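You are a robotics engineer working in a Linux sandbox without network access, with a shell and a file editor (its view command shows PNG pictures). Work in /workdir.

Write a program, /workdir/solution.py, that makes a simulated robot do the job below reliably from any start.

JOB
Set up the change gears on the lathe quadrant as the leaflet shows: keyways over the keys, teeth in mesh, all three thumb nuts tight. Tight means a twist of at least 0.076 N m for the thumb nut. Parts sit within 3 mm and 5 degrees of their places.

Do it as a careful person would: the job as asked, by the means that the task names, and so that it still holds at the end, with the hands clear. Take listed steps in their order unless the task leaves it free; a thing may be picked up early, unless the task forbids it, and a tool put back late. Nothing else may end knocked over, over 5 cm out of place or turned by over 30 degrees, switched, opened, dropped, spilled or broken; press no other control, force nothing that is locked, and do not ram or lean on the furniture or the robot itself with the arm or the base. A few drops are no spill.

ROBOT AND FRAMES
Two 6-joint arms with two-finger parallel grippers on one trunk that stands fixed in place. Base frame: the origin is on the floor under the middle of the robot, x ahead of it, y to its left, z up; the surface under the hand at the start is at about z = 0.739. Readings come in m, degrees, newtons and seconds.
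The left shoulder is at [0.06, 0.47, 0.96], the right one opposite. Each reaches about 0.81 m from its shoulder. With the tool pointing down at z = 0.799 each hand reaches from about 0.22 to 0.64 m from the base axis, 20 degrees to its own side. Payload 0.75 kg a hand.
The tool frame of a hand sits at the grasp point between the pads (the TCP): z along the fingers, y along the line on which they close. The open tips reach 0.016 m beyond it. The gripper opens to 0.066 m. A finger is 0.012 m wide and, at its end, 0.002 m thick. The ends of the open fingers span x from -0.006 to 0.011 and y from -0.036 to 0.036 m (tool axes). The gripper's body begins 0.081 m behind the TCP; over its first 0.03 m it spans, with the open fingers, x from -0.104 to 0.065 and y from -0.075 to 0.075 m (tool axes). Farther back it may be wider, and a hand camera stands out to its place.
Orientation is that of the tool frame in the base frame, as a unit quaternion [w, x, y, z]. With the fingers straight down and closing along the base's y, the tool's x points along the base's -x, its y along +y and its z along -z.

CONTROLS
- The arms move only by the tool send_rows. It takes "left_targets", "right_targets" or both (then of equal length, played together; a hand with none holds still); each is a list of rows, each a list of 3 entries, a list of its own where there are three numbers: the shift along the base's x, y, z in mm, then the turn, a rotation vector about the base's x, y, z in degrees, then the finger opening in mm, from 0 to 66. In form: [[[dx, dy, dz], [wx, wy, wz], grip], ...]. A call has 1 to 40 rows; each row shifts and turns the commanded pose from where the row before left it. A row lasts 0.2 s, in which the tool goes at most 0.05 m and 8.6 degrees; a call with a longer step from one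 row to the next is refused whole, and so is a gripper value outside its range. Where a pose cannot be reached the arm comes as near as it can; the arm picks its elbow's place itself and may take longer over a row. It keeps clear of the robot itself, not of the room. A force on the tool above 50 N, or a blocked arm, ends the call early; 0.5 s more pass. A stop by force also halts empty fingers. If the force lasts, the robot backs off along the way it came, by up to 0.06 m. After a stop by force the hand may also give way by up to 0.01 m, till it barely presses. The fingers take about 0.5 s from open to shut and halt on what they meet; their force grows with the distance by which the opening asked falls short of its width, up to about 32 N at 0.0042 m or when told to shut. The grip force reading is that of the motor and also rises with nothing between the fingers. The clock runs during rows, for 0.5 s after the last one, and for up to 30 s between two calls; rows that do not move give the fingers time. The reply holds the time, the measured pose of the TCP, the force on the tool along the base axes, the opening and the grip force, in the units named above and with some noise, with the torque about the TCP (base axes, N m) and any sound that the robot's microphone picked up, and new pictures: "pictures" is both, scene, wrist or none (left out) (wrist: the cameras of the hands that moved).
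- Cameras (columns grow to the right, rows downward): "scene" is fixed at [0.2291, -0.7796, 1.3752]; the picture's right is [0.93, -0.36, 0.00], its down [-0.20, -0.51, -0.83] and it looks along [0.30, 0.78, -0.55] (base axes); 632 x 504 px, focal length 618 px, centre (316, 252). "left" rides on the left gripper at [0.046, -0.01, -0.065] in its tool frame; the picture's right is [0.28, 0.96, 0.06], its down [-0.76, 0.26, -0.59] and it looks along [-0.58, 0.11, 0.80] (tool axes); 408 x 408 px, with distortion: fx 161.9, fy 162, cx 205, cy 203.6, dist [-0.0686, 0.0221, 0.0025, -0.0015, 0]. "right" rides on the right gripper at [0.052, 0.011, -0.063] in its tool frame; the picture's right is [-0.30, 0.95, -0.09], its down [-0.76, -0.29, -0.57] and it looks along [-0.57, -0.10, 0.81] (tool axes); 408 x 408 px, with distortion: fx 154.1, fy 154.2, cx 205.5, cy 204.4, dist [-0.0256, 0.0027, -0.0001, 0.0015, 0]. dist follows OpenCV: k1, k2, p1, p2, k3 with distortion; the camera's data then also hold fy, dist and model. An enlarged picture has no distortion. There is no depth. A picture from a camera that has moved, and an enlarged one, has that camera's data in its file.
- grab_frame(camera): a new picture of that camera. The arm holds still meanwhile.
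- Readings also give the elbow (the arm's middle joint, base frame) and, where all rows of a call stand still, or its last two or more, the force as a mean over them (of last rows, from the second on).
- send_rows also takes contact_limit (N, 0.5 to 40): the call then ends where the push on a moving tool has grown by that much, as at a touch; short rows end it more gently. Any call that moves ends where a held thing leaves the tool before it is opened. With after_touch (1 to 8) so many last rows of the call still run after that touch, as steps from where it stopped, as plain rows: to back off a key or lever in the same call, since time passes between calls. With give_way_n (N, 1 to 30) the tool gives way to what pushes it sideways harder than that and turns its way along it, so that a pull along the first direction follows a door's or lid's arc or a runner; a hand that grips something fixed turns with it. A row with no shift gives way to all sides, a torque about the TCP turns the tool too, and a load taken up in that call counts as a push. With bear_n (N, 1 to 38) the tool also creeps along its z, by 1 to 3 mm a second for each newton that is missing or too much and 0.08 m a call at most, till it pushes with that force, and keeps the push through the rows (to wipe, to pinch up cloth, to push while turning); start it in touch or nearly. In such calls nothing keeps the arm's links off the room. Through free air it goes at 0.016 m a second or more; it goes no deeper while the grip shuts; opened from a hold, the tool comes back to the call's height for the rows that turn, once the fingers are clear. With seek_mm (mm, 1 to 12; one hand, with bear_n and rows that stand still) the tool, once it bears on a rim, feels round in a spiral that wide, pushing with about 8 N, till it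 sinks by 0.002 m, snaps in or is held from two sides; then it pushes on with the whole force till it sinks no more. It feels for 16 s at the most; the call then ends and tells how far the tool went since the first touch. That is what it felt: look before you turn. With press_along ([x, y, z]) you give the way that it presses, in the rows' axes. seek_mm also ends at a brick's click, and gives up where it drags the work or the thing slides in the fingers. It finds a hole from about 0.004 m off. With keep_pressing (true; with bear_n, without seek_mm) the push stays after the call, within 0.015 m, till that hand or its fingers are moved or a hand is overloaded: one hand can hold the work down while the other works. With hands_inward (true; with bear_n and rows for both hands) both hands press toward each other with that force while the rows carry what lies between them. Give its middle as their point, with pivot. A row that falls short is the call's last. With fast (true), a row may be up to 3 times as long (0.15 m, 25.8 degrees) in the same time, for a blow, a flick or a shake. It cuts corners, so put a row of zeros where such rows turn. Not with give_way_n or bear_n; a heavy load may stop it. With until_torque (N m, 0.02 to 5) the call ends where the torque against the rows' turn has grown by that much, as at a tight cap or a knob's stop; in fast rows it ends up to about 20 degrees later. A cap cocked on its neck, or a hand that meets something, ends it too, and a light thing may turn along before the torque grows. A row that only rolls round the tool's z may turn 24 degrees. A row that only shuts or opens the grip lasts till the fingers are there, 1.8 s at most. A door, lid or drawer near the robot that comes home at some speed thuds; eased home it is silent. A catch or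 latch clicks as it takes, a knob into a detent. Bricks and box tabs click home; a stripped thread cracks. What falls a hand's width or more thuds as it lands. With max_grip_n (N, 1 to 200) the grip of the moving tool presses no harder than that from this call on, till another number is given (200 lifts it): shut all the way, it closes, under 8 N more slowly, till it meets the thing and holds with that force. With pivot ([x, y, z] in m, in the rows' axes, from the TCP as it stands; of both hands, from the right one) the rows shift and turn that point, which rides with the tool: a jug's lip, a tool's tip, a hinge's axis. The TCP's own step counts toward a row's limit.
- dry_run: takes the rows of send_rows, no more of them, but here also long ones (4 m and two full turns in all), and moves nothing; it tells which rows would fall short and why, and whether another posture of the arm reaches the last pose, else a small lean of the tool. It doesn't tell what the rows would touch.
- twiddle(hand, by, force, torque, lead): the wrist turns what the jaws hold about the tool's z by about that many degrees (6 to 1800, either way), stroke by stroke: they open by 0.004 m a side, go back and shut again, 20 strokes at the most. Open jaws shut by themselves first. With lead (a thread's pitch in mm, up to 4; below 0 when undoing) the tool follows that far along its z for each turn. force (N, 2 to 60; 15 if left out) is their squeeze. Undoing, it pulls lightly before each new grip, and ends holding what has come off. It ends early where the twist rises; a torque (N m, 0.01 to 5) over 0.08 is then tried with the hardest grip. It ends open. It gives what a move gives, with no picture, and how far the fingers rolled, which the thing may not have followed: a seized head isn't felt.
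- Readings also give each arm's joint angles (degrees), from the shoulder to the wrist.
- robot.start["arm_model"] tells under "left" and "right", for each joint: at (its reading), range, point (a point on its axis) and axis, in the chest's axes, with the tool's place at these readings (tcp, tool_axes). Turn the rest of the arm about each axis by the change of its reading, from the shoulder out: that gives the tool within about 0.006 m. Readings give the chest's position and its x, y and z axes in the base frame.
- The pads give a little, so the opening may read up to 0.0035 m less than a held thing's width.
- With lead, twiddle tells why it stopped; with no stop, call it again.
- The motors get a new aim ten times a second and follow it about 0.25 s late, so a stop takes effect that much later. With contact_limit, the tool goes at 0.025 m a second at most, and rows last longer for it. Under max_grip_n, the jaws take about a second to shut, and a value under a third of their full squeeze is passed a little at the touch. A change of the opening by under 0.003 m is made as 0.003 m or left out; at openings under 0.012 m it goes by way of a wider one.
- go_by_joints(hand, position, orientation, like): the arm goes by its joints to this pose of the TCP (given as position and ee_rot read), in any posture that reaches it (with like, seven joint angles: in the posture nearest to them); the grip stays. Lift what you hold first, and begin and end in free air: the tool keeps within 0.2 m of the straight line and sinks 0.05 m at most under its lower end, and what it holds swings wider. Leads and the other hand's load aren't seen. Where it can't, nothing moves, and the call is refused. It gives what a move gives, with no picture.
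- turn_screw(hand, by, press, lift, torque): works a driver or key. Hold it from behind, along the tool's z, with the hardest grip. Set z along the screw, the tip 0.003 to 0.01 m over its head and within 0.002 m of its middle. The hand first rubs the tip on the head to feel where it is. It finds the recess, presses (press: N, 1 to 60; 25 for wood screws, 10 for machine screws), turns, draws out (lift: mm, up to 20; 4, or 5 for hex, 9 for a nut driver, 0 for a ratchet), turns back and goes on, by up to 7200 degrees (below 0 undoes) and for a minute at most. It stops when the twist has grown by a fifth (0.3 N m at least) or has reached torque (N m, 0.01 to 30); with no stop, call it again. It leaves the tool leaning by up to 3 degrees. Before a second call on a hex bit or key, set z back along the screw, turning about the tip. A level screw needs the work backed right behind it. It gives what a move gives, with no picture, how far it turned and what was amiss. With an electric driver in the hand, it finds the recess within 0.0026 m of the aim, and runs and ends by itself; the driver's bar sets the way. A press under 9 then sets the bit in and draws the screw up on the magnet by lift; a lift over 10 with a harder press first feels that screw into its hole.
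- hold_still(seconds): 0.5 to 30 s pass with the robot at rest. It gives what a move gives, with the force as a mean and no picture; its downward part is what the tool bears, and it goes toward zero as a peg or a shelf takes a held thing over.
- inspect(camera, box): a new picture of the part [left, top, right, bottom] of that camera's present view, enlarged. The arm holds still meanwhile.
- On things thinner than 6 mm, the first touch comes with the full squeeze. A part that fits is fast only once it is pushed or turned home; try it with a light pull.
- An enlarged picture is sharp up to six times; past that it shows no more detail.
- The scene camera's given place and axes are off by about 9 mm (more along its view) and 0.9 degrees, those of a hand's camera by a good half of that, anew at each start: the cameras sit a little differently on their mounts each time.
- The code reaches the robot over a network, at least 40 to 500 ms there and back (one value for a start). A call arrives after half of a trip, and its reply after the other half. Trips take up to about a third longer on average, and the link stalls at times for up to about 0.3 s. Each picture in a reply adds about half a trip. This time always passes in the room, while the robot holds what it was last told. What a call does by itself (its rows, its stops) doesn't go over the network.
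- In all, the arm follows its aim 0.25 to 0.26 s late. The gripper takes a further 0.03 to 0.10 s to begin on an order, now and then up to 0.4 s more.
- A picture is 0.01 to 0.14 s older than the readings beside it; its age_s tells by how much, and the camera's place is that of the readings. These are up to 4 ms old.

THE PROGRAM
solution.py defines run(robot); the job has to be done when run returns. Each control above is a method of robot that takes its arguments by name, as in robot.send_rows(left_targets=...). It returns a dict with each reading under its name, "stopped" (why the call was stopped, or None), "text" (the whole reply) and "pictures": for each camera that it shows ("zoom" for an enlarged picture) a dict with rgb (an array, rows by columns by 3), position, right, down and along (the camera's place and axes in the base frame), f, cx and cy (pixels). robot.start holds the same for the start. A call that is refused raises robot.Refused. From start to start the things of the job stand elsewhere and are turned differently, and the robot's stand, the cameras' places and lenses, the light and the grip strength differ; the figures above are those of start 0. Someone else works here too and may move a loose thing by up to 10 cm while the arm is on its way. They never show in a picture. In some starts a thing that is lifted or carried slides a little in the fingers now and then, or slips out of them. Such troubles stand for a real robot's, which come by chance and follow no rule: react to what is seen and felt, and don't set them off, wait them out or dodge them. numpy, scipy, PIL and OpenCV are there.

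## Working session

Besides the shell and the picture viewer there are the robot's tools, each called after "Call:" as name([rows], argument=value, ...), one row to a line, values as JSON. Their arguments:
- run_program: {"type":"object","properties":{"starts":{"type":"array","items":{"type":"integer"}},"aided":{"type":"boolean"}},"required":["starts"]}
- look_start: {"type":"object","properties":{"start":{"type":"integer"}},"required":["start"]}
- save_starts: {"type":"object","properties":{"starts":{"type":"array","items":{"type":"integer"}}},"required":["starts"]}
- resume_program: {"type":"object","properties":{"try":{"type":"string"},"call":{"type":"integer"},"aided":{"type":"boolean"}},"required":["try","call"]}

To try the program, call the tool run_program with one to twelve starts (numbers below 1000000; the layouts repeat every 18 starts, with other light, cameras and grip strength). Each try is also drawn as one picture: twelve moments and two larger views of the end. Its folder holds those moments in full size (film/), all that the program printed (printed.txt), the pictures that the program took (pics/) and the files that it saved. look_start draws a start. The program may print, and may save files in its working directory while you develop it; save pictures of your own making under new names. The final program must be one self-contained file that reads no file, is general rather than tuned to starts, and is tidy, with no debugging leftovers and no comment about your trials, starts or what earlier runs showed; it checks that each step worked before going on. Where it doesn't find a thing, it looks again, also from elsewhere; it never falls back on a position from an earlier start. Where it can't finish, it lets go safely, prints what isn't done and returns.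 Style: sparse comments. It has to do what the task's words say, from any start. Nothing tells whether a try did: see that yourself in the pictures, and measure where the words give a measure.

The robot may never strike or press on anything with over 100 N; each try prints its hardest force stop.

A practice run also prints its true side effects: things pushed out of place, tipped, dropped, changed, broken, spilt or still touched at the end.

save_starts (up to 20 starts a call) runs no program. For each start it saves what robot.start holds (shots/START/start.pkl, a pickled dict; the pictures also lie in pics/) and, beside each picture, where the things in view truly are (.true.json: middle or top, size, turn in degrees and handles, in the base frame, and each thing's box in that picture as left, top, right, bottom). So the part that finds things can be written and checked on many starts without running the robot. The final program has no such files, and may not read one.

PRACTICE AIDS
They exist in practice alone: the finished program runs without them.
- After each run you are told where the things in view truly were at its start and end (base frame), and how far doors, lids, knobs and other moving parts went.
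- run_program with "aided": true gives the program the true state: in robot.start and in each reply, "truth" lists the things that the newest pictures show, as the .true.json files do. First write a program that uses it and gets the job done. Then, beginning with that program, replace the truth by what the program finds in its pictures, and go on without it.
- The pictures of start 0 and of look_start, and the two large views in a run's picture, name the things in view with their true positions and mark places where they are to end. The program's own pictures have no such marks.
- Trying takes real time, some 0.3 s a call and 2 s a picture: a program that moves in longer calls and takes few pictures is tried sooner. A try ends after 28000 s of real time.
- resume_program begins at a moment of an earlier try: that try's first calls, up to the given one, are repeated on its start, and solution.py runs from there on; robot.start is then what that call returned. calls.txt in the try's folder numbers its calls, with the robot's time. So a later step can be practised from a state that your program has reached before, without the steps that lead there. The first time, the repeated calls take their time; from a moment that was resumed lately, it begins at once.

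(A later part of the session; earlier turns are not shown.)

```bash
cd /workdir && cat src/a_geom.py src/c_shapes.py src/e_arm.py
```

```text
"""Sets up the change gears on the lathe quadrant. Lengths are in mm, angles in degrees."""
import itertools

import cv2
import numpy as np
from numpy.linalg import inv, norm
from scipy.spatial import ConvexHull
from scipy.spatial.transform import Rotation

X, Y, Z = np.eye(3)


class Setback(Exception):
    """A step did not work, but may at another try."""


class Failure(Exception):
    """The job cannot be finished."""


# ---------------------------------------------------------------- geometry

def rot(v):
    return Rotation.from_rotvec(np.radians(v)).as_matrix()


def rotvec(R):
    return np.degrees(Rotation.from_matrix(R[:3, :3]).as_rotvec())


def pose(p=(0, 0, 0), R=np.eye(3)):
    T = np.eye(4)
    T[:3, :3], T[:3, 3] = R[:3, :3], p
    return T


def spin(a):
    return pose(R=rot(a * Z))


def apply(T, P):
    return np.asarray(P) @ T[:3, :3].T + T[:3, 3]


def nudge(T, d):
    """T shifted by d[:3] and turned about its own origin by d[3:], in the parent's axes."""
    return pose(T[:3, 3] + d[:3], rot(d[3:6]) @ T[:3, :3])


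def offset(T, base):
    return np.r_[T[:3, 3] - base[:3, 3], rotvec(T[:3, :3] @ base[:3, :3].T)]


def raised(T, dz):
    return pose(T[:3, 3] + dz * Z, T)


def around(p, r):
    return p + np.array(list(itertools.product((-1, 1), repeat=3))) * r


def unit(v):
    return v / np.maximum(norm(v, axis=-1, keepdims=True), 1e-9)


def wrap(a, period=360.0):
    return (a + period / 2) % period - period / 2


def heading(v):
    return np.degrees(np.arctan2(v[1], v[0]))


def angle(a, b):
    return np.degrees(np.arctan2(norm(np.cross(a, b)), np.dot(a, b)))


def level(T):
    return pose(T[:3, 3], spin(heading(T[:3, 0])))
from b_vision import *
#---


# ---------------------------------------------------------------- shapes of the kit, at nominal size
# An outline is an array of edge points with their tangents. A solid is a ring:
# (x, y, inner radius, outer radius, bottom, top).

def circle(r, z, centre=(0, 0), n=None):
    n = n or int(np.clip(4 * r, 16, 72))
    a = (np.arange(n) + 0.5) * 2 * np.pi / n
    s, c = np.sin(a), np.cos(a)
    return np.stack([centre[0] + r * c, centre[1] + r * s, z + 0 * a, -s, c, 0 * a], 1)


def line(a, b, n):
    a, b = np.array(a, float), np.array(b, float)
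    return np.hstack([a + (np.arange(n)[:, None] + 0.5) / n * (b - a), np.tile(unit(b - a), (n, 1))])


def polyline(points, counts):
    return np.vstack([line(a, b, n) for a, b, n in zip(points, points[1:], counts)])


def flanks(eye, r, bottom, top, centre=(0, 0)):
    d = eye[:2] - centre
    a, b = np.arctan2(d[1], d[0]), np.arccos(r / max(norm(d), r))
    feet = [centre + r * np.array([np.cos(t), np.sin(t)]) for t in (a - b, a + b)]
    return np.vstack([line([*p, bottom], [*p, top], int(top - bottom)) for p in feet])


def moved(T, edges):
    return np.hstack([apply(T, edges[:, :3]), edges[:, 3:] @ T[:3, :3].T])


def unhidden(edges, eye, solids):
    P = edges[:, :3]
    ray, clear = eye - P + 1e-6, np.ones(len(P), bool)
    for x, y, inner, outer, bottom, top in solids:
        ends = np.sort([(bottom + 0.2 - P[:, 2]) / ray[:, 2], (top - 0.2 - P[:, 2]) / ray[:, 2]], 0).clip(0, 1)
        p, d = P[:, :2] - [x, y], ray[:, :2]
        nearest = np.clip(-(p * d).sum(1) / (d * d).sum(1), *ends)
        a, b, least = (np.hypot(*(p + d * t[:, None]).T) for t in (*ends, nearest))
        clear &= (ends[1] <= ends[0]) | (least > outer - 0.15) | (np.maximum(a, b) < inner + 0.1)
    return edges[clear]


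class Kind:
    """A turned part, standing on its origin with its key or keyway along x."""

    def __init__(self, name, solids, rings, width, grip_z, key=np.zeros((0, 6)), teeth=0):
        self.name, self.width, self.grip_z, self.key, self.teeth = name, width, grip_z, key, teeth
        self.solids = np.c_[np.zeros((len(solids), 2)), solids]
        self.rings = np.vstack([circle(r, z) for r, z in rings])
        self.radius, self.height = max(width / 2, *self.solids[:, 3]), self.rings[:, 2].max()
        self.points = np.vstack([circle(self.radius, z, n=16)[:, :3] for z in (0, self.height)])
        tooth = np.vstack([line([width / 2 - 3.45, 0.7 * s, 9.63], [width / 2, 0.29 * s, 9.63], 2) for s in (-1, 1)])
        self.marks = np.vstack([key] + [moved(spin(360 * k / teeth), tooth) for k in range(teeth)])

    def body(self, eye):
        """The edges that look the same however the part is turned about its axis."""
        sides = [] if self.teeth else [flanks(eye, *solid[3:]) for solid in self.solids]
        return unhidden(np.vstack([self.rings] + sides), eye, self.solids)

    def outline(self, eye):
        return np.vstack([self.body(eye), unhidden(self.marks, eye, self.solids)])

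    def sketch(self, eye):
        """The part as it looks from afar, where teeth blur into a disc."""
        if not self.teeth:
            return self.body(eye)
        r = self.radius - 1
        edges = [circle(r, 0.5), circle(r, 9.5), circle(8.1, 9.5), flanks(eye, r, 0.5, 9.5)]
        return unhidden(np.vstack(edges), eye, self.solids)

    def stances(self, tilt):
        """The part resting with this tilt, facing every way."""
        c, s = abs(np.cos(np.radians(tilt))), np.sin(np.radians(tilt))
        T = pose((self.radius * s + self.height / 2 * c) * Z, rot(tilt * Y)) @ pose(-self.height / 2 * Z)
        return [spin(a) @ T for a in range(0, 360, 30 if s > 0.1 else 360)]


KEY = np.vstack([polyline([[9.6, 1.96, 3], [9.6, 1.96, 20.7], [9.6, 1.02, 22.56], [9.6, 0, 22.56]], [8, 4, 3]),
                 line([8, 1.02, 22.56], [9.6, 1.02, 22.56], 3), line([8, 1.96, 20.7], [9.6, 1.96, 20.7], 3),
                 polyline([[8, 1.96, 3], [9.6, 1.96, 3], [9.6, 0, 3]], [2, 3])])
KEY = np.vstack([KEY, KEY * [1, -1, 1, 1, -1, 1]])
KEYWAY = polyline([[8.6, 2.24, 10], [9.94, 2.24, 10], [9.94, -2.24, 10], [8.6, -2.24, 10]], [4, 10, 4])
BORE = [(8.81, 10), (8.08, 9.28), (8.08, 0.72)]


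def gear(name, teeth):
    radius = 0.75 * (teeth + 2)
    return Kind(name, [(8.08, radius - 1, 0.5, 9.3)], BORE + [(12.8, 10)], 2 * radius, 2, KEYWAY, teeth)


IRON, STEEL = gear("iron gear", 36), gear("steel gear", 26)
BRASS, FIBRE = gear("brass gear", 28), gear("fibre gear", 34)
SPACER = Kind("spacer", [(8.08, 13, 0.6, 9.3)], BORE + [(12.51, 10), (13, 9.44), (13, 0.4)], 26, 2, KEYWAY)
BUSH = Kind("bush", [(5.08, 8, 3, 22.8), (5.08, 11, 0.5, 2.3)],
            [(7.49, 23.5), (8, 22.87), (5.59, 23.5), (5.08, 22.9), (11, 0.34), (11, 2.28), (10.6, 3), (5.59, 0)],
            16, 8, KEY)
NUT = Kind("thumb nut", [(4.33, 12, 3.3, 13.4), (4.33, 10.2, 0.3, 3.3)],
           [(11.52, 14), (12, 13.43), (4.84, 14), (4.33, 13.45), (12, 3.3), (10.2, 0.3), (4.6, 0)], 24, 5.5)
BOSS = Kind("boss", [(15.9, 29.1, 0, 21.2)], [(29.1, 21.85), (15.9, 21.25)], 58.2, 0)
STUD = Kind("stud", [(-1, 5, 0, 23.5)], [(5, 23.5)], 10, 9)
GEARS = [IRON, STEEL, BRASS, FIBRE]

STUDS = {"A": (-76.46, -1.91), "B": (-32.57, 14.08), "C": (8.66, -7.83)}
FOOT, PLATE, LOWER, UPPER, SHOULDER, TIP = -1.5, 16.4, 19.4, 29.4, 39.9, 47.6
BOSS_AT = 82 * X
STUD_SOLIDS = np.array([(*c, -1, r, PLATE, top) for c in STUDS.values() for r, top in ((4.9, SHOULDER), (3.9, 46.3))])
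STUD_RINGS = np.vstack([circle(r, z, c) for c in STUDS.values() for r, z in ((5, PLATE), (4.9, SHOULDER), (2.93, TIP))])


def plate_rim():
    corners = np.array([[66.44, 26.78], [1.5, 58.2], [-111, 44.09], [-111, -44.09], [1.5, -58.2], [66.44, -26.78]])
    edges, last = [], corners[0]
    for i, r in enumerate((41.9, 18.6, 18.6, 41.9), 1):
        a, b = unit(corners[i] - corners[i - 1]), unit(corners[i + 1] - corners[i])
        bend = np.arccos(a @ b)
        begin = corners[i] - a * r * np.tan(bend / 2)
        centre, t = begin + r * np.array([-a[1], a[0]]), np.arctan2(a[1], a[0]) + bend * np.arange(0.05, 1, 0.1)
        edges += [line([*last, 0], [*begin, 0], int(norm(begin - last) / 2.5)),
                  np.c_[centre[0] + r * np.sin(t), centre[1] - r * np.cos(t), 0 * t, np.cos(t), np.sin(t), 0 * t]]
        last = corners[i] + b * r * np.tan(bend / 2)
    return np.vstack(edges + [line([*last, 0], [*corners[5], 0], 24)])


RIM = plate_rim()
FOOTPRINT = np.vstack([RIM[::4, :3], circle(BOSS.radius, 0, BOSS_AT, 16)[:, :3]])


def plate_outline(eye):
    out = np.c_[RIM[:, 4], -RIM[:, 3], RIM[:, 5]]
    facing, fillet = ((eye - RIM[:, :3]) * out).sum(1), 2.1
    near, sight = facing > 0, unit(np.c_[facing + fillet, eye[2] - PLATE + fillet + 0 * facing])
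    top = RIM.copy()
    top[:, :3] += out * np.where(near, -0.29, fillet * (sight[:, 1] - 1))[:, None]
    top[:, 2] = np.where(near, 14.7, PLATE - fillet * (1 + sight[:, 0]))
    sides = [flanks(eye, *side, c) for c in STUDS.values() for side in ((5, 18, 38), (4, 42.5, 46))]
    return np.vstack([RIM[near], top, STUD_RINGS] + sides)


# Corners of a finger in the tool's frame, counted from its inner face: at the tip and farther back.
FINGER_TIP = np.array([[8.4, 0, 16.3], [-1.5, 0, 16], [8.35, 1.76, 16.3], [-1.5, 1.76, 16]])
FINGER_BACK = np.array([[19.4, 5.64, -40], [-21.6, 5.64, -40], [19.5, 26.6, -40], [-21.6, 26.6, -40]])


def finger(opening, side, back):
    return (FINGER_TIP + back * (FINGER_BACK - FINGER_TIP) + (opening / 2 - 0.09) * Y) * [1, side, 1]


def finger_outline(opening):
    edges = []
    for side in (-1, 1):
        tip, back = finger(opening, side, 0), finger(opening, side, 0.45)
        edges += [line(tip[0], tip[1], 14), line(tip[0], tip[2], 3), line(tip[1], back[1], 24),
                  line(tip[2], back[2], 24)]
    return np.vstack(edges)


def hand_points(opening):
    fingers = np.vstack([finger(opening, side, back) for side in (-1, 1) for back in (0, .07, .15, .25, .4, .6, .8, 1)])
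    body = list(itertools.product(np.linspace(-104, 65, 9), np.linspace(-75, 75, 8), [-81]))
    camera = list(itertools.product((35, 55, 72), (-35, -12, 12, 35), [-62]))
    return np.vstack([fingers, (fingers[::2] + fingers[1::2]) / 2, body, camera])
from d_belief import *
#---


# ---------------------------------------------------------------- the arms

JOINTS = [0, 1, 3, 4, 5, 6]
FRICTION = np.array([0.33, 0.62, 0.5, 0.14, 0.14, 0.33])  # how far each joint trails its command
STIFFNESS = np.array([0.75, 4.6, 4.0, 0.17, 0.65, 0.18])  # N m a degree
DOWN = np.diag([-1.0, 1.0, -1.0])


class Chain:
    """Kinematics of one arm."""

    def __init__(self, start, side):
        model = start["arm_model"][side]
        chest = pose(np.array(start["chest position"]) * 1000, np.array(start["chest axes"]).T)
        self.zero, self.range = np.array(model["at"])[JOINTS], np.array(model["range"])[JOINTS]
        self.points = apply(chest, np.array(model["point"])[JOINTS] * 1000)
        self.axes = unit(np.array(model["axis"])[JOINTS] @ chest[:3, :3].T)
        axes = Rotation.from_matrix(chest[:3, :3] @ np.array(model["tool_axes"]).T).as_matrix()
        self.tool = pose(apply(chest, np.array(model["tcp"]) * 1000), axes)
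        self.shoulder, elbow, wrist = self.points[[1, 2, 4]]
        self.wrist, self.length = apply(inv(self.tool), wrist), norm(elbow - self.shoulder) + norm(wrist - elbow)

    def forward(self, q):
        """The tool's pose and its derivative by the joint angles."""
        T, axes, points = np.eye(4), [], []
        for a, p, R in zip(self.axes, self.points, rot(self.axes * (q - self.zero)[:, None])):
            axes.append(T[:3, :3] @ a)
            points.append(apply(T, p))
            T = T @ pose(p - R @ p, R)
        T = T @ self.tool
        return T, np.hstack([np.radians(np.cross(axes, T[:3, 3] - points)), axes]).T

    def stretch(self, T):
        return norm(apply(T, self.wrist) - self.shoulder) / self.length

    def inverse(self, T, q=None):
        out = apply(T, self.wrist) - self.shoulder
        T = pose(T[:3, 3] - out * max(1 - 0.99 / self.stretch(T), 0), T)
        if q is None:
            q = self.zero.copy()
            q[0] += wrap(heading(out) - heading(self.points[4] - self.shoulder)) * self.axes[0, 2]
            F, J = self.forward(q)
            q[5] = wrap(q[5] + (heading(T[:3, 1]) - heading(F[:3, 1])) * np.sign(J[5, 5]))
        for _ in range(25):
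            F, J = self.forward(q)
            error = offset(T, F)
            step = np.linalg.solve(J.T @ J + 1e-4 * np.eye(6), J.T @ error)
            q = q + step * min(1, 25 / (abs(step).max() + 1e-9))
            if abs(step).max() < 0.05:
                break
        return q


class Arm:
    """Moves the tool to true poses. `hold` is the pose of the held `part` in the tool's frame."""
    scaled, blur = False, 0.002

    def __init__(self, robot, side, belief):
        self.robot, self.side, self.belief = robot, side, belief
        self.chain, self.block = Chain(robot.start, side), belief.reserve([1.5, 1.5, 1.5, 3, 3, 3])
        self.sign = np.sign(self.chain.shoulder[1])
        self.note(robot.start)
        upright = norm(rotvec(self.read[:3, :3] @ DOWN)) < 4
        self.command = pose(self.read[:3, 3], DOWN if upright else self.read)
        self.gap, self.bias, self.part, self.hold = min(self.opening, 66), np.zeros(6), None, None
        self.camera = Camera(robot, side, belief, self)

    def note(self, reply):
        get = lambda name: np.array(reply[f"{self.side}_{name}"])
        self.read = pose(get("position") * 1000, Rotation.from_quat(np.roll(get("ee_rot"), -1)).as_matrix())
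        self.q = self.chain.inverse(self.read, get("joint angles")[JOINTS])
        self.opening, self.moment, self.stopped = get("opening") * 1000, get("moment"), reply.get("stopped")

    @property
    def offsets(self):
        return self.belief.x[self.block]

    def state(self, q=None):
        T, J = self.chain.forward((self.q if q is None else q) + self.offsets)
        return T, J @ np.eye(Belief.SIZE)[self.block]

    @property
    def pose(self):
        return self.state()[0]

    def aim(self, p, lean=0.0, roll=0.0, sway=0.0):
        """The tool at `p`, pointing down but for a lean away from the shoulder and a sway across."""
        return pose(p, rot(heading(p - self.chain.shoulder) * Z) @ rot([sway, -lean, 0]) @ rot(roll * Z) @ DOWN)

    def joints_for(self, T):
        q = self.chain.inverse(T) - self.offsets
        return np.r_[q[:5], wrap(q[5])]

    def reaches(self, T, caution=1.0):
        if self.chain.stretch(T) > 0.98 - 0.02 * caution:
            return False
        q, spare = self.joints_for(T), caution * np.array([5, 3, 5, 5, 5, 20])
        return bool(np.all((q > self.chain.range[:, 0] + spare) & (q < self.chain.range[:, 1] - spare)))

    def facing(self, p, distance, lean=0, roll=0, sway=0):
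        """A pose within reach in which the fingers point at `p` from that distance."""
        poses = [self.aim(p, a, roll, sway) @ pose(-distance * Z) for a in range(lean, 56, 5)]
        return next((T for T in poses if self.reaches(T)), poses[-1])

    def play(self, poses, gaps=None, turn=8.2, **options):
        rows = []
        for i, T in enumerate(poses):
            d, self.command = offset(T, self.command), T
            n = int(max(norm(d[:3]) / 45, norm(d[3:]) / turn)) + 1
            rows += [[(d[:3] / n).tolist(), (d[3:] / n).tolist(), float(gaps[i] if gaps else self.gap)]] * n
        for i in range(0, len(rows), 40):
            self.note(self.robot.send_rows(**{f"{self.side}_targets": rows[i:i + 40]}, **options))
            if self.stopped:
                self.command = self.read
                break

    def follow(self, path, learn=0.25):
        last, poses = self.q, []
        for q in path:
            lead = self.bias + FRICTION * np.clip((q - last) * len(path) / 0.15, -1, 1)
            if not poses and len(path) > 1:
                poses.append(self.chain.forward(last + lead)[0])
            poses.append(self.chain.forward(q + lead)[0])
            last = q
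        self.play(poses)
        if self.stopped:
            raise Setback(self.stopped)
        self.bias = np.clip(self.bias + learn * np.clip(last - self.q, -1.5, 1.5), -5, 5)

    def line(self, T, step=6.0, learn=0.25):
        start, q, path = self.pose, self.q + self.offsets, []
        d = offset(T, start)
        n = int(max(norm(d[:3]) / step, norm(d[3:]) / 6)) + 1
        for i in range(n):
            q = self.chain.inverse(nudge(start, d * (i + 1) / n), q)
            path.append(q - self.offsets)
        self.follow(path, learn)

    def swing(self, T):
        """Goes by the joints, but without sagging on the way."""
        change, start, path = self.joints_for(T) - self.q, self.pose[2, 3], []
        n = int(abs(change / [3, 3, 4, 5, 5, 7]).max()) + 3
        speed = np.minimum(np.minimum(np.arange(1, n + 1), np.arange(n, 0, -1)), 3)
        for k in np.cumsum(speed) / speed.sum():
            q = self.q + self.offsets + change * k
            F = self.chain.forward(q)[0]
            path.append(self.chain.inverse(raised(F, start + k * (T[2, 3] - start) - F[2, 3]), q) - self.offsets)
        self.follow(path)

    def settle(self, T, tolerance, tries=8):
        """The joints stick and slip, so aim again until the tool has come to rest close enough."""
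        for i in range(tries):
            self.line(T)
            error = offset(T, self.pose) / [1, 1, 2, 2, 2, 2]
            if max(norm(error[:2]), abs(error[2:]).max()) < tolerance * (1 + i / tries):
                break

    def bear(self, T, force, stir=0.0, twist=0.0):
        """Presses down at `T` with about that force while the wrist circles the fingertips."""
        q = self.chain.inverse(T, self.q + self.offsets)
        torques = -force * np.degrees(self.chain.forward(q)[1][2]) / 1000
        q = q - self.offsets + self.bias + torques / STIFFNESS + FRICTION * np.clip(torques / 2, -1, 1) ** 3
        k = np.linspace(0, 1, 24 if stir or twist else 4)
        sway = np.c_[1.3 * stir * np.cos(25 * k), 0.8 * stir * np.sin(25 * k), twist * np.sin(4 * np.pi * k)]
        self.play([self.chain.forward(q + np.r_[0, 0, 0, d])[0] for d in sway * np.sin(np.pi * k)[:, None]])

    def grip(self, *gaps):
        self.gap = min(gaps[-1], 66)
        self.play([self.command] * len(gaps), np.minimum(gaps, 66).tolist())

    def roll(self, by, lead=0.0, step=7.5, **options):
        turns = np.linspace(0, by, int(np.ceil(abs(by) / step)) + 1)[1:]
        self.play([self.command @ pose(lead * a / 360 * Z) @ spin(a) for a in turns], turn=step + 0.5, **options)

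    def clasp(self, width):
        """Shuts the fingers gently and tells whether they hold something that wide."""
        self.grip(*np.maximum(np.arange(min(self.gap, width + 7), width - 7, -3.2), 0), 0)
        return abs(self.opening + 1 - width) < 2.5

    def release(self, width):
        self.line(self.pose, learn=0)
        self.grip(width - 2, width + 2, width + 6, width + 6)
```

```bash
cd /workdir && cat src/b_vision.py src/d_belief.py
```

```text
from a_geom import *
#---


# ---------------------------------------------------------------- fitting shapes to pictures

class View:
    """An undistorted picture. `T` is the camera's pose as told, `hidden` marks pixels to ignore."""

    def __init__(self, pic):
        self.rgb, self.f = pic["rgb"], pic["f"]
        self.c = np.array([pic["cx"], pic["cy"]]) - 0.5
        self.size = np.array(self.rgb.shape[1::-1])
        axes = np.array([pic["right"], pic["down"], pic["along"]]).T
        self.T = pose(np.array(pic["position"]) * 1000, Rotation.from_matrix(axes).as_matrix())
        self.hidden = np.zeros(self.rgb.shape[:2], np.uint8)
        log = cv2.log(cv2.GaussianBlur(self.rgb.astype(np.float32), (0, 0), 0.8) + 20)
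        self.tone = cv2.transform(log, np.float32([[.3, .55, .15], [1.2, -1.2, 0], [.4, .4, -.8]]))
        self.maps, self.q = {}, None

    def uv(self, P):
        return self.f * P[..., :2] / np.maximum(P[..., 2:], 1.0) + self.c

    def rays(self, uv):
        d = (np.asarray(uv, float) - self.c) / self.f
        return unit(np.concatenate([d, np.ones_like(d[..., :1])], -1))

    def shows(self, uv):
        i = np.clip(uv, 0, self.size - 1).round().astype(int)
        return ((uv > 2) & (uv < self.size - 3)).all(-1) & (self.hidden[i[..., 1], i[..., 0]] == 0)

    def hide(self, uv):
        hull = cv2.convexHull(np.int32(np.clip(uv, -30000, 30000)))
        cv2.fillConvexPoly(self.hidden, hull, 1)
        cv2.polylines(self.hidden, [hull], True, 1, 7)

    def sample(self, uv, image=None):
        grid = np.float32(uv).reshape(-1, uv.shape[-2], 2)
        out = cv2.remap(self.tone if image is None else image, grid, None, cv2.INTER_LINEAR,
                        borderMode=cv2.BORDER_REPLICATE)
        return out.reshape(uv.shape[:-1] + out.shape[2:])

    def project(self, T, edges):
        P = apply(T, edges[:, :3])
        uv = self.uv(P)
        t = unit(self.uv(P + 0.01 * edges[:, 3:6] @ T[:3, :3].T) - uv)
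        return P, uv, np.c_[-t[:, 1], t[:, 0]]

    def edge_maps(self, step):
        """Evidence for an edge in each of eight directions, on a grid of `step` pixels."""
        if step not in self.maps:
            tone = cv2.GaussianBlur(self.tone, (0, 0), max(0.3 * step, step - 2.2))
            gx, gy = cv2.Sobel(tone, -1, 1, 0) / 8, cv2.Sobel(tone, -1, 0, 1) / 8
            xx, xy, yy = (cv2.transform(g, np.ones((1, 3))) for g in (gx * gx, gx * gy, gy * gy))
            power, maps = xx + yy + 1e-9, []
            for a in np.arange(8) * np.pi / 8:
                c, s = float(np.cos(a)), float(np.sin(a))
                share = (c * c * xx + 2 * c * s * xy + s * s * yy) / power
                m = cv2.pow(share, 6) * power / (power + 0.015 ** 2)
                m = cv2.GaussianBlur(m, (0, 0), 0.5 * step) - 0.7 * cv2.blur(m, (8 * step + 9,) * 2)
                maps.append((m * (self.hidden == 0))[::step, ::step])
            self.maps[step] = np.array(maps)
        return self.maps[step]

    def nearest_edges(self, uv, normals, reach):
        """Distance along each normal to the likeliest edge, and how clear that edge is."""
        k = np.arange(-reach - 1.5, reach + 1.6, 0.5)
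        grid = uv[:, None] + normals[:, None] * k[:, None]
        along = 1.5 * np.c_[normals[:, 1], -normals[:, 0]][:, None]
        left, mid, right = (self.sample(grid + j * along) for j in (-1, 0, 1))
        profile = (left + mid + right) / 3
        slope = norm(profile[:, 2:] - profile[:, :-2], axis=2)
        askew = norm(right - left, axis=2)[:, 2:-2] / 3
        a, b, c = slope[:, :-2], slope[:, 1:-1], slope[:, 2:]
        peak = (b >= a) & (b > c)
        at = np.where(peak, k[2:-2] + 0.25 * (a - c) / np.minimum(a - 2 * b + c, -1e-9), 0)
        clear = peak * b * b / (b * b + 0.02 ** 2 + 6 * askew ** 2)
        best = np.arange(len(uv)), (clear * np.exp(-0.5 * (at / (0.6 * reach)) ** 2)).argmax(1)
        return at[best], clear[best] * self.shows(uv)

    def support(self, T, edges, blur=0.9):
        _, uv, normals = self.project(T, edges)
        d, w = self.nearest_edges(uv, normals, 2 * blur)
        return w * np.exp(-0.5 * (d / blur) ** 2), self.shows(uv)


def slide(view, T, edges, reach, step):
    """Scores of the shape's outline for every shift of up to `reach` grid cells."""
    maps = view.edge_maps(step)
    _, uv, normals = view.project(T, edges)
    bins = np.round(np.arctan2(normals[:, 1], normals[:, 0]) * 8 / np.pi).astype(int) % 8
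    cells = {tuple(cell) for cell in np.c_[np.round(uv / step).astype(int) - reach, bins].tolist()}
    n = 2 * reach + 1
    total = np.zeros((n, n), np.float32)
    for x, y, k in cells:
        x0, y0, x1, y1 = max(x, 0), max(y, 0), min(x + n, maps.shape[2]), min(y + n, maps.shape[1])
        if x0 < x1 and y0 < y1:
            total[y0 - y:y1 - y, x0 - x:x1 - x] += maps[k, y0:y1, x0:x1]
    return total / len(cells)


def shifted(view, T, pixels, depth):
    return pose(np.r_[pixels, 0] * depth / view.f) @ T


def refine(views, edges, T, guess, stiffness, reaches):
    for reach in reaches:
        rows = []
        for view in views:
            P, uv, normals = view.project(T, edges)
            d, w = view.nearest_edges(uv, normals, reach)
            G = np.c_[normals * view.f, -(normals * (uv - view.c)).sum(1)] / np.maximum(P[:, 2:], 1)
            rows.append(np.c_[G, np.radians(np.cross(P - T[:3, 3], G)), d, w])
        rows = np.vstack(rows)
        J, d, x, noise = rows[:, :6], rows[:, 6], np.zeros(6), max(0.4 * reach, 0.8)
        pull = stiffness @ offset(T, guess)
        for _ in range(4):
            w = rows[:, 7] / (1 + ((d - J @ x) / noise) ** 2) ** 2 / (2 * noise) ** 2
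            x = np.linalg.solve(J.T @ (J * w[:, None]) + stiffness, J.T @ (w * d) - pull)
        T = nudge(T, x)
    return T, J.T @ (J * w[:, None])


class Fit:
    """A shape's pose in the camera's frame, with the share of its outline in view and borne out."""

    def __init__(self, views, edges, T, info):
        hits, shown = (np.concatenate(x) for x in zip(*(v.support(T, edges) for v in views)))
        self.T, self.info, self.views = T, info, views
        self.seen, self.score = shown.mean(), hits.sum() / (shown.sum() + 10)
        self.merit = (hits - 0.15 * shown).mean()


def spread(T, shift, tilt, turn=0.01, depth=None):
    """Covariance of a pose: `tilt` and `turn` about the shape's own axes, `depth` along the view."""
    ray, axis = unit(T[:3, 3]), T[:3, 2]
    C = np.diag([shift ** 2] * 3 + [tilt ** 2] * 3).astype(float)
    C[:3, :3] += ((depth or shift) ** 2 - shift ** 2) * np.outer(ray, ray)
    C[3:, 3:] += (turn ** 2 - tilt ** 2) * np.outer(axis, axis)
    return C


def locate(views, shape, guess, cov, tries=30, keep=4):
    """Best pose of a shape near `guess`, in pictures taken from one place."""
    view, edges, stiffness = views[0], shape(inv(guess)[:3, 3]), inv(cov)
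    P = apply(guess, edges[:, :3])
    inside = ((view.uv(P) > -60) & (view.uv(P) < view.size + 60)).all(1) & (P[:, 2] > 15)
    if inside.sum() < 12:
        return Fit(views, edges, guess, np.zeros((6, 6)))
    depth, few = np.median(P[inside, 2]), edges[inside][::1 + inside.sum() // 220]
    pixels = min(2.5 * np.sqrt(min(cov[0, 0], cov[1, 1])) * view.f / depth + 6, 200)
    step, found = 2 if pixels < 50 else 3, []
    reach = int(pixels / step)
    draws = np.random.default_rng(1).standard_normal((tries, 6)) @ np.linalg.cholesky(cov).T
    ray = unit(guess[:3, 3])
    draws[:, :3], draws[0] = np.outer(draws[:, :3] @ ray, ray), 0
    k = np.arange(-reach, reach + 1) / reach
    fade = 1 - 0.1 * (k[:, None] ** 2 + k ** 2)
    for d in draws:
        T = nudge(guess, d)
        _, top, _, at = cv2.minMaxLoc(slide(view, T, few, reach, step) * fade)
        found.append((top, shifted(view, T, (np.array(at) - reach) * step, depth)))
    found.sort(key=lambda f: -f[0])
    starts, fits = [guess] + [f[1] for f in found[:keep]], []
    for _ in range(3):
        fits += [Fit([view], few, *refine([view], few, T, guess, stiffness, (6, 4, 3, 2))) for T in starts]
        T = max(fits, key=lambda f: f.merit - 0.002 * offset(f.T, guess) @ stiffness @ offset(f.T, guess)).T
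        starts = [pose(T[:3, 3] * k, T) for k in (0.984, 1.016)]
    edges = shape(inv(T)[:3, 3])
    return Fit(views, edges, *refine(views, edges, T, guess, stiffness, (4, 2.5, 2, 2)))
from c_shapes import *
#---


# ---------------------------------------------------------------- what is known, and how well

def both(R):
    return np.kron(np.eye(2), R[:3, :3])


def lever(r):
    """Carries a small shift and turn over to a point `r` away."""
    L = np.eye(6)
    L[:3, 3:] = np.radians(np.cross(np.eye(3), r)).T
    return L


class Belief:
    """One Gaussian over the joints' offsets, the cameras' mounts, the kit's size and the things' poses."""
    SIZE = 120

    def __init__(self):
        self.x, self.cov = np.zeros(self.SIZE), np.eye(self.SIZE)
        self.used, self.sightings = 0, []
        self.reserve([0.05])

    @property
    def scale(self):
        return 1 + self.x[0]

    def reserve(self, sigmas):
        block = slice(self.used, self.used + len(sigmas))
        self.used = block.stop
        self.loosen(block, sigmas, forget=True)
        return block

    def loosen(self, block, sigmas, forget=False):
        if forget:
            self.x[block] = self.cov[block] = self.cov[:, block] = 0
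        self.cov[block, block] += np.diag(np.square(sigmas))
        self.prior, self.sightings = (self.x.copy(), inv(self.cov)), []

    def expect(self, camera, q, thing):
        """The thing's pose before the camera, its derivative, and the noise that no fit can undo."""
        (C, dC), (T, dT) = camera.state(q), thing.state(q)
        scale = self.scale if thing.scaled else 1
        seen, A = inv(C) @ T, both(C.T) / np.repeat([scale, 1], 3)[:, None]
        seen[:3, 3] /= scale
        B = A @ lever(T[:3, 3] - C[:3, 3])
        J = A @ dT - B @ dC
        J[:3, 0] = -seen[:3, 3] / scale * thing.scaled
        noise, far = B * np.repeat([0.15, 0.08], 3) ** 2 @ B.T, norm(seen[:3, 3])
        return seen, J, noise + spread(seen, 0.05, 60 * thing.blur, 0.1, thing.blur * far * (1 + far / 600))

    def predict(self, camera, q, thing):
        seen, J, noise = self.expect(camera, q, thing)
        return seen, J @ self.cov @ J.T + noise

    def observe(self, camera, thing, fit):
        self.sightings.append((camera, thing, fit))
        for _ in range(2):
            H, g = self.prior[1].copy(), self.prior[1] @ (self.prior[0] - self.x)
            for camera, thing, fit in self.sightings:
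                seen, J, noise = self.expect(camera, fit.views[0].q, thing)
                W = fit.info @ inv(np.eye(6) + noise @ fit.info)
                H += J.T @ W @ J
                g += J.T @ W @ offset(fit.T, seen)
            self.cov = inv((H + H.T) / 2)
            self.x += self.cov @ g


class Frame:
    """Something whose pose the belief keeps. `blur` is the share by which its apparent size may be off."""
    scaled, blur = True, 0.002

    def __init__(self, belief, base=np.eye(4), sigmas=np.ones(6)):
        self.belief, self.base, self.block = belief, base, belief.reserve(sigmas)

    def state(self, q=None):
        return nudge(self.base, self.belief.x[self.block]), np.eye(Belief.SIZE)[self.block]

    @property
    def pose(self):
        return self.state()[0]

    def put(self, T, shift, rise, turn, tilt=0.02):
        self.base = T
        self.belief.loosen(self.block, [shift, shift, rise, tilt, tilt, turn], forget=True)

    def loosen(self, shift, rise, turn, now=None):
        """Allows that the thing has moved, to about `now` if that is given."""
        if now is not None:
            self.base = nudge(now, -self.belief.x[self.block])
        self.belief.loosen(self.block, [shift, shift, rise, 0, 0, turn])


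class Camera(Frame):
    """The fixed camera, or the one that rides on `arm`."""

    def __init__(self, robot, name, belief, arm=None):
        self.robot, self.name, self.arm = robot, name, arm
        self.wide = View(robot.start["pictures"][name])
        if arm:
            super().__init__(belief, inv(arm.read) @ self.wide.T, [3.5, 3.5, 5, 0.5, 0.5, 0.5])
        else:
            super().__init__(belief, self.wide.T, [8, 8, 8, 0.7, 0.7, 0.7])

    def state(self, q=None):
        M, dM = super().state()
        if not self.arm:
            return M, dM
        T, dT = self.arm.state(q)
        return T @ M, lever(T[:3, :3] @ M[:3, 3]) @ dT + both(T) @ dM

    @property
    def mount(self):
        return super().state()[0]

    def to_view(self, T):
        """A pose of the base frame as the camera sees it, shrunk to the kit's nominal size."""
        T = inv(self.pose) @ T
        return pose(T[:3, 3] / self.belief.scale, T)

    def to_base(self, T):
        return self.pose @ pose(T[:3, 3] * self.belief.scale, T)

    def snap(self, points, margin=0.0):
        """An enlarged picture that takes in these points."""
        size, P = self.wide.size, apply(inv(self.pose), points)
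        uv = self.wide.uv(np.vstack([P + (X + Y) * margin, P - (X + Y) * margin])).clip(0, size)
        half = size / 2 * np.clip(1.05 * (np.ptp(uv, axis=0) / size).max(), 1 / 6, 1)
        middle = np.clip((uv.min(0) + uv.max(0)) / 2, half, size - half)
        box = np.r_[middle - half, middle + half].round().astype(int).tolist()
        view = View(self.robot.inspect(camera=self.name, box=box)["pictures"]["zoom"])
        if self.arm:
            view.q = self.arm.q = self.arm.chain.inverse(view.T @ inv(self.base), self.arm.q)
            for side in (-1, 1):
                tip, back = (view.uv(apply(inv(self.mount), finger(self.arm.opening, side, k))) for k in (0, 1))
                view.hide(np.vstack([tip, tip + 6 * (back - tip)]))
        return view
```

```bash
cd /workdir && cat src/f_bench.py
```

```text
from e_arm import *
#---


# ---------------------------------------------------------------- finding the things on the table

TABLE, BOARD, PEG = 739, 12, 20
STAND = (165, 845)  # front and top of the robot's stand
MATCH = 0.4
KIT = [BUSH] * 3 + GEARS + [SPACER] * 2 + [NUT] * 3
PATCHES = list(itertools.product((260, 440, 620), (-440, -220, 0, 220, 440)))
CELL = 4
CELLS = np.stack(np.meshgrid(np.arange(160, 760, CELL), np.arange(-640, 640, CELL), indexing="ij"), -1)


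class Part(Frame):
    """`place` is "table", "hand", "stud" or, as long as it is not known, None."""
    blur = 0.005

    def __init__(self, belief, kind):
        super().__init__(belief)
        self.kind, self.points, self.place, self.key_known = kind, kind.points, None, False

    def outline(self, eye):
        return self.kind.outline(eye) if self.key_known or self.kind.teeth else self.kind.body(eye)

    @property
    def middle(self):
        return apply(self.pose, self.kind.height / 2 * Z)


class Quadrant(Frame):
    """The plate with all that has been fitted to it."""
    points = np.vstack([FOOTPRINT, FOOTPRINT + 22 * Z, STUD_RINGS[:, :3]])

    def __init__(self, belief):
        super().__init__(belief, pose(TABLE * Z))
        self.fitted, self.found = [(BOSS, BOSS_AT)], False

    def seat(self, stud, z, turn=0.0):
        return self.pose @ pose(np.r_[STUDS[stud], z] * self.belief.scale) @ spin(turn)

    @property
    def solids(self):
        return np.vstack([STUD_SOLIDS] + [kind.solids + [x, y, 0, 0, z, z] for kind, (x, y, z) in self.fitted])

    def outline(self, eye):
        edges = [plate_outline(eye)] + [moved(pose(p), kind.body(eye - p)) for kind, p in self.fitted]
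        return unhidden(np.vstack(edges), eye, self.solids)


def scan(camera, view, centre, radius, kind, tilt):
    """Likely poses of such a part in a square of the table, with their scores."""
    C, scale, found = camera.pose, camera.belief.scale, []
    n = int(22 * radius / norm(C[:3, 3] - centre)) + 1
    for cell in itertools.product((2 * np.arange(n) + 1 - n) * radius / n, repeat=2):
        P = apply(inv(C), centre + [*cell, 0])
        uv, pixels = view.uv(P), 1.45 * radius / n * view.f / max(P[2], 1)
        if P[2] < 50 or (uv < -pixels).any() or (uv > view.size + pixels).any():
            continue
        step = max(2, round((2.4 if kind.teeth else 1) * view.f / norm(C[:3, 3] - centre)))
        reach = int(pixels / step) + 1
        for stance in kind.stances(tilt):
            p = centre + [*cell, 0] + stance[:3, 3] * scale
            T = pose(apply(inv(C), p) / scale, inv(C) @ stance)
            edges = kind.sketch(inv(T)[:3, 3])
            _, score, _, at = cv2.minMaxLoc(slide(view, T, edges[::1 + len(edges) // 160], reach, step))
            ray = C[:3, :3] @ view.rays(view.uv(T[:3, 3]) + (np.array(at) - reach) * step)
            found.append((score, pose(C[:3, 3] + ray * (p[2] - C[2, 3]) / ray[2], stance)))
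    return sorted(found, key=lambda f: -f[0])


def sight_point(eye, p, z):
    """Where the line of sight through `p` is at that height."""
    return eye + (p - eye) * (z - eye[2]) / (p[2] - eye[2])


def distinct(points, distance):
    kept = []
    for p in points:
        if all(norm(p - other) > distance for other in kept):
            kept.append(p)
    return kept


def likeness(kind, fit):
    """Above MATCH where the fit shows such a part: a gear by its teeth, the rest by edges running every way."""
    view, edges = fit.views[0], kind.marks[len(kind.key):] if kind.teeth else kind.body(inv(fit.T)[:3, 3])
    (hits, shown), normals = view.support(fit.T, edges), view.project(fit.T, edges)[2]
    if kind.teeth:
        return 0.07 + hits.sum() / max(shown.sum(), 40)
    share = (normals @ circle(1, 0)[:8, :2].T) ** 2
    return (hits @ share / np.maximum(shown @ share, 0.2 * len(edges))).min()


def key_evidence(kind, fit, turns):
    """How well the picture shows the key or keyway at each of these turns of the fitted part."""
    scores = []
    for T in (fit.T @ spin(a) for a in turns):
        edges = unhidden(kind.key, inv(T)[:3, 3], kind.solids)
        hits, shown = fit.views[0].support(T, edges) if len(edges) else (0, 0)
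        scores.append(np.sum(hits - 0.3 * shown))
    return np.array(scores)


class Bench:
    """The robot's picture of the table."""

    def __init__(self, robot):
        self.belief = Belief()
        self.arms = [Arm(robot, side, self.belief) for side in ("left", "right")]
        self.scene = Camera(robot, "scene", self.belief)
        self.quadrant = Quadrant(self.belief)
        self.parts = [Part(self.belief, kind) for kind in KIT]
        self.board_map = None

    @property
    def table(self):
        return self.quadrant.pose[2, 3] + FOOT

    @property
    def missing(self):
        return [part for part in self.parts if not part.place]

    def look(self, camera, thing, tries=12):
        """Measures the thing where it is expected. Gives the fit, or None if it is not there."""
        _, cov = self.belief.predict(camera, None, thing)
        margin = 3 + 3 * np.sqrt(min(cov[0, 0], cov[1, 1]))
        view = camera.snap(apply(thing.pose, thing.points * self.belief.scale), margin)
        if camera.arm and camera.arm.part:
            view.hide(view.uv(apply(camera.to_view(camera.arm.pose @ camera.arm.hold), camera.arm.part.points)))
        guess, cov = self.belief.predict(camera, view.q, thing)
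        fit = locate([view], thing.outline, guess, 1.5 * cov + spread(guess, 1, 0.5, 0.5), tries)
        score = fit.score * min(fit.seen / 0.2, 1) if thing is self.quadrant else likeness(thing.kind, fit)
        trace("look", camera, thing, fit, score, guess)
        if score < MATCH:
            return None
        self.belief.observe(camera, thing, fit)
        return fit

    def find_quadrant(self, camera, centre, radius):
        centre, found = np.r_[centre, TABLE], []
        view = camera.snap(around(centre, [radius + 30, radius + 30, 20]))
        for boss in distinct([T[:3, 3] for _, T in scan(camera, view, centre, radius, BOSS, 0)], 30)[:4]:
            for turn in range(0, 360, 4):
                T = camera.to_view(pose(boss) @ spin(turn) @ pose(-BOSS_AT * self.belief.scale))
                found.append((slide(view, T, self.quadrant.outline(inv(T)[:3, 3])[::3], 3, 4).max(), T))
        found.sort(key=lambda f: -f[0])
        fits = [locate([view], self.quadrant.outline, T, spread(T, 6, 2, 3, 0.05 * norm(T[:3, 3])), 40)
                for _, T in found[:4]]
        best = max(fits, key=lambda fit: fit.merit, default=None)
        if not best or best.score < 0.35:
            return False
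        T = camera.to_base(best.T)
        self.quadrant.put(pose(sight_point(camera.pose[:3, 3], T[:3, 3], TABLE), spin(heading(T[:3, 0]))), 20, 9, 5)
        self.belief.observe(camera, self.quadrant, best)
        self.quadrant.found = bool(self.look(camera, self.quadrant))
        return self.quadrant.found

    def snap_unknown(self, camera, points, margin=0.0):
        """A picture in which the parts that are already known are ignored."""
        view, Q = camera.snap(points, margin), camera.to_view(self.quadrant.pose)
        known = [(part.kind, camera.to_view(part.pose)) for part in self.parts if part.place == "table"]
        for kind, T in known + [(kind, Q @ pose(p)) for kind, p in self.quadrant.fitted]:
            if T[2, 3] > 50:
                view.hide(view.uv(apply(T, kind.points * 0.9)))
        return view

    def identify(self, camera, spot, kinds):
        """The kind of the part at this spot, if any, with its tilt and fit."""
        view, results = self.snap_unknown(camera, [spot + 8 * Z], 48), []
        for kind in kinds:
            for tilt in (0, 30, 60, 90, 180) if kind in (BUSH, NUT) else (0,):
                for _, T in scan(camera, view, spot, 12, kind, tilt)[:1 + (tilt == 90)]:
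                    T = camera.to_view(T)
                    cov = spread(T, 1.5, 10 if tilt % 180 else 1, 4, 12)
                    fit = locate([view], kind.outline if kind.teeth else kind.body, T, cov, 20, 2)
                    score = likeness(kind, fit)
                    if score > MATCH:
                        results.append((score + (kind in GEARS) + 0.05 * (tilt == 0), kind, tilt, fit))
        trace("identify", camera, spot, *max(results, key=lambda r: r[0], default=(0,)))
        return max(results, key=lambda r: r[0], default=[None] * 4)[1:]

    def search(self, camera, patches, radius=110):
        """Looks in these squares of the table for the parts whose place is not known."""
        wanted, proposals, spots = [part.kind for part in self.missing], {}, []
        eye, level = camera.pose[:3, 3], self.table + BOARD
        for centre in (np.r_[patch, level] for patch in patches if wanted):
            view = self.snap_unknown(camera, around(centre, [radius + 25, radius + 25, 20]))
            for kind in dict.fromkeys(wanted):
                for tilt in (0, 80) if kind in (BUSH, NUT) else (0,):
                    proposals.setdefault((kind, tilt), []).extend(scan(camera, view, centre, radius, kind, tilt))
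        for (kind, tilt), found in proposals.items():
            found = sorted((f for f in found if f[0] > 0.07 and f[1][0, 3] > CELLS[0, 0, 0]), key=lambda f: -f[0])
            places = distinct([np.r_[apply(T, kind.height / 2 * Z)[:2], level] for _, T in found[:150]], 20)
            spots += [(i + tilt / 25, p) for i, p in enumerate(places[:len(wanted) + 5])]
        for spot in distinct([p for _, p in sorted(spots, key=lambda s: s[0])], 10):
            missing = {part.kind: part for part in self.missing}
            if not missing or self.taken(eye, spot + 8 * Z):
                continue
            kind, tilt, fit = self.identify(camera, spot, GEARS + [kind for kind in missing if not kind.teeth])
            if kind in missing and not self.taken(eye, apply(camera.to_base(fit.T), kind.height / 2 * Z)):
                T, part = camera.to_base(fit.T), missing[kind]
                rest = self.table + kind.stances(tilt)[0][2, 3] + (BOARD / 2 if kind in (BUSH, NUT) else PEG)
                part.put(pose(sight_point(eye, T[:3, 3], rest), T), 20, 8, 5, 5)
                self.belief.observe(camera, part, fit)
                part.place, part.key_known = "table", False

    def taken(self, eye, p):
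        return any(norm(sight_point(eye, p, part.middle[2]) - part.middle) < 0.5 * part.kind.radius + 9
                   for part in self.parts if part.place == "table")

    def map_boards(self, view):
        """Maps the distance to the boards, which are told from the table by their warmer colour."""
        C = inv(self.scene.pose)
        table = np.median(view.sample(view.uv(apply(C @ self.quadrant.pose, FOOTPRINT * [1.15, 1.7, 1]))), axis=0)
        wood, free = np.ones(CELLS.shape[:2], np.uint8), np.ones(CELLS.shape[:2], np.uint8)
        for z in (self.table, self.table + BOARD):
            uv = view.uv(apply(C, np.dstack([CELLS, np.full(wood.shape, z)])))
            wood &= view.shows(uv) & ((view.sample(uv) - table) @ [0, 1, 0.5] > 0.3)
        wood = cv2.morphologyEx(wood, cv2.MORPH_OPEN, cv2.getStructuringElement(cv2.MORPH_ELLIPSE, (11, 11)))
        for contour in cv2.findContours(wood, cv2.RETR_EXTERNAL, cv2.CHAIN_APPROX_SIMPLE)[0]:
            cv2.fillConvexPoly(free, np.int32(cv2.boxPoints(cv2.minAreaRect(contour)).round()), 0)
        outside, inside = (cv2.distanceTransform(mask, cv2.DIST_L2, 5) for mask in (free, 1 - free))
        self.board_map = CELL * (outside - inside)

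    def board_gap(self, P):
        i = np.clip((P[..., :2] - CELLS[0, 0]) / CELL, 0, np.array(CELLS.shape[:2]) - 1).round().astype(int)
        return self.board_map[i[..., 0], i[..., 1]]

    def obstacles(self, but):
        """Upright cylinders (x, y, radius, top) round all things except those at the place `but`."""
        scale, Q, solids = self.belief.scale, self.quadrant.pose, self.quadrant.solids
        plate = np.c_[RIM[::6, :2] * 0.8, np.tile([0, 14, 0, PLATE], (len(RIM[::6]), 1))]
        rows = [[*apply(Q, scale * np.r_[x, y, 0])[:2], r * scale, Q[2, 3] + top * scale]
                for x, y, _, r, _, top in np.vstack([solids, plate])]
        rows += [[*part.middle[:2], part.kind.radius * scale, apply(part.pose, part.points * scale)[:, 2].max()]
                 for part in self.parts if part.place == "table"]
        return np.array([row for row in rows if norm(row[:2] - but[:2]) > 4])

    def clearance(self, P, obstacles):
        """Room between these points and all else. A gap above a thing counts twice."""
        x, y, radius, top = obstacles.T[:, :, None]
        things = np.maximum(np.hypot(P[:, 0] - x, P[:, 1] - y) - radius, 2 * (P[:, 2] - top))
        height = P[:, 2] - self.table
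        boards = np.maximum(self.board_gap(P) - 2, 2 * (height - BOARD))
        stand = np.maximum(P[:, 0] - STAND[0], P[:, 2] - STAND[1]) / 2
        return min(things.min(), boards.min(), stand.min(), 2 * height.min())

    def measure(self, camera, kind, T, shift, tilt, turn):
        """Pose of a part that is about at `T`, from one picture alone; None if it is not there."""
        view = camera.snap(apply(T, kind.points * self.belief.scale), 3 + 2 * shift)
        guess = camera.to_view(T)
        fit = locate([view], kind.outline, guess, spread(guess, shift, tilt, turn, 1.6 * shift), int(30 + 10 * tilt))
        trace("measure", camera, kind, fit, likeness(kind, fit), guess)
        return camera.to_base(fit.T) if likeness(kind, fit) > MATCH else None

    def study(self, camera, part):
        """Measures a loose part closely, with the way its key points."""
        part.key_known = False
        part.loosen(2, 0.3, 3)
        fit = self.look(camera, part, 30)
        if not fit:
            part.place = None
            raise Setback(f"a {part.kind.name} is not where it was")
        T = part.pose
        if len(part.kind.key):
            turns = np.arange(0, 360, 360 / (part.kind.teeth or 180))
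            key = camera.to_base(fit.T @ spin(turns[key_evidence(part.kind, fit, turns).argmax()]))
            T = T @ spin(heading((inv(T) @ key)[:3, 0]))
        part.loosen(0, 0, 1, level(T) if angle(T[:3, 2], Z) < 5 else T)
        part.key_known = True

    def see_fingers(self, arm):
        for gap in (30, 66):
            arm.grip(gap, gap)
            edges = finger_outline(arm.opening)
            view = arm.camera.snap(apply(arm.pose, edges[:, :3]), 8)
            view.hidden[:] = 0
            guess, cov = self.belief.predict(arm.camera, view.q, arm)
            fit = locate([view], lambda eye: edges, guess, cov + spread(guess, 1, 0.3, 0.3), 60)
            trace("look", arm.camera, arm, fit, fit.score, guess)
            if fit.score > 0.4:
                self.belief.observe(arm.camera, arm, fit)
```

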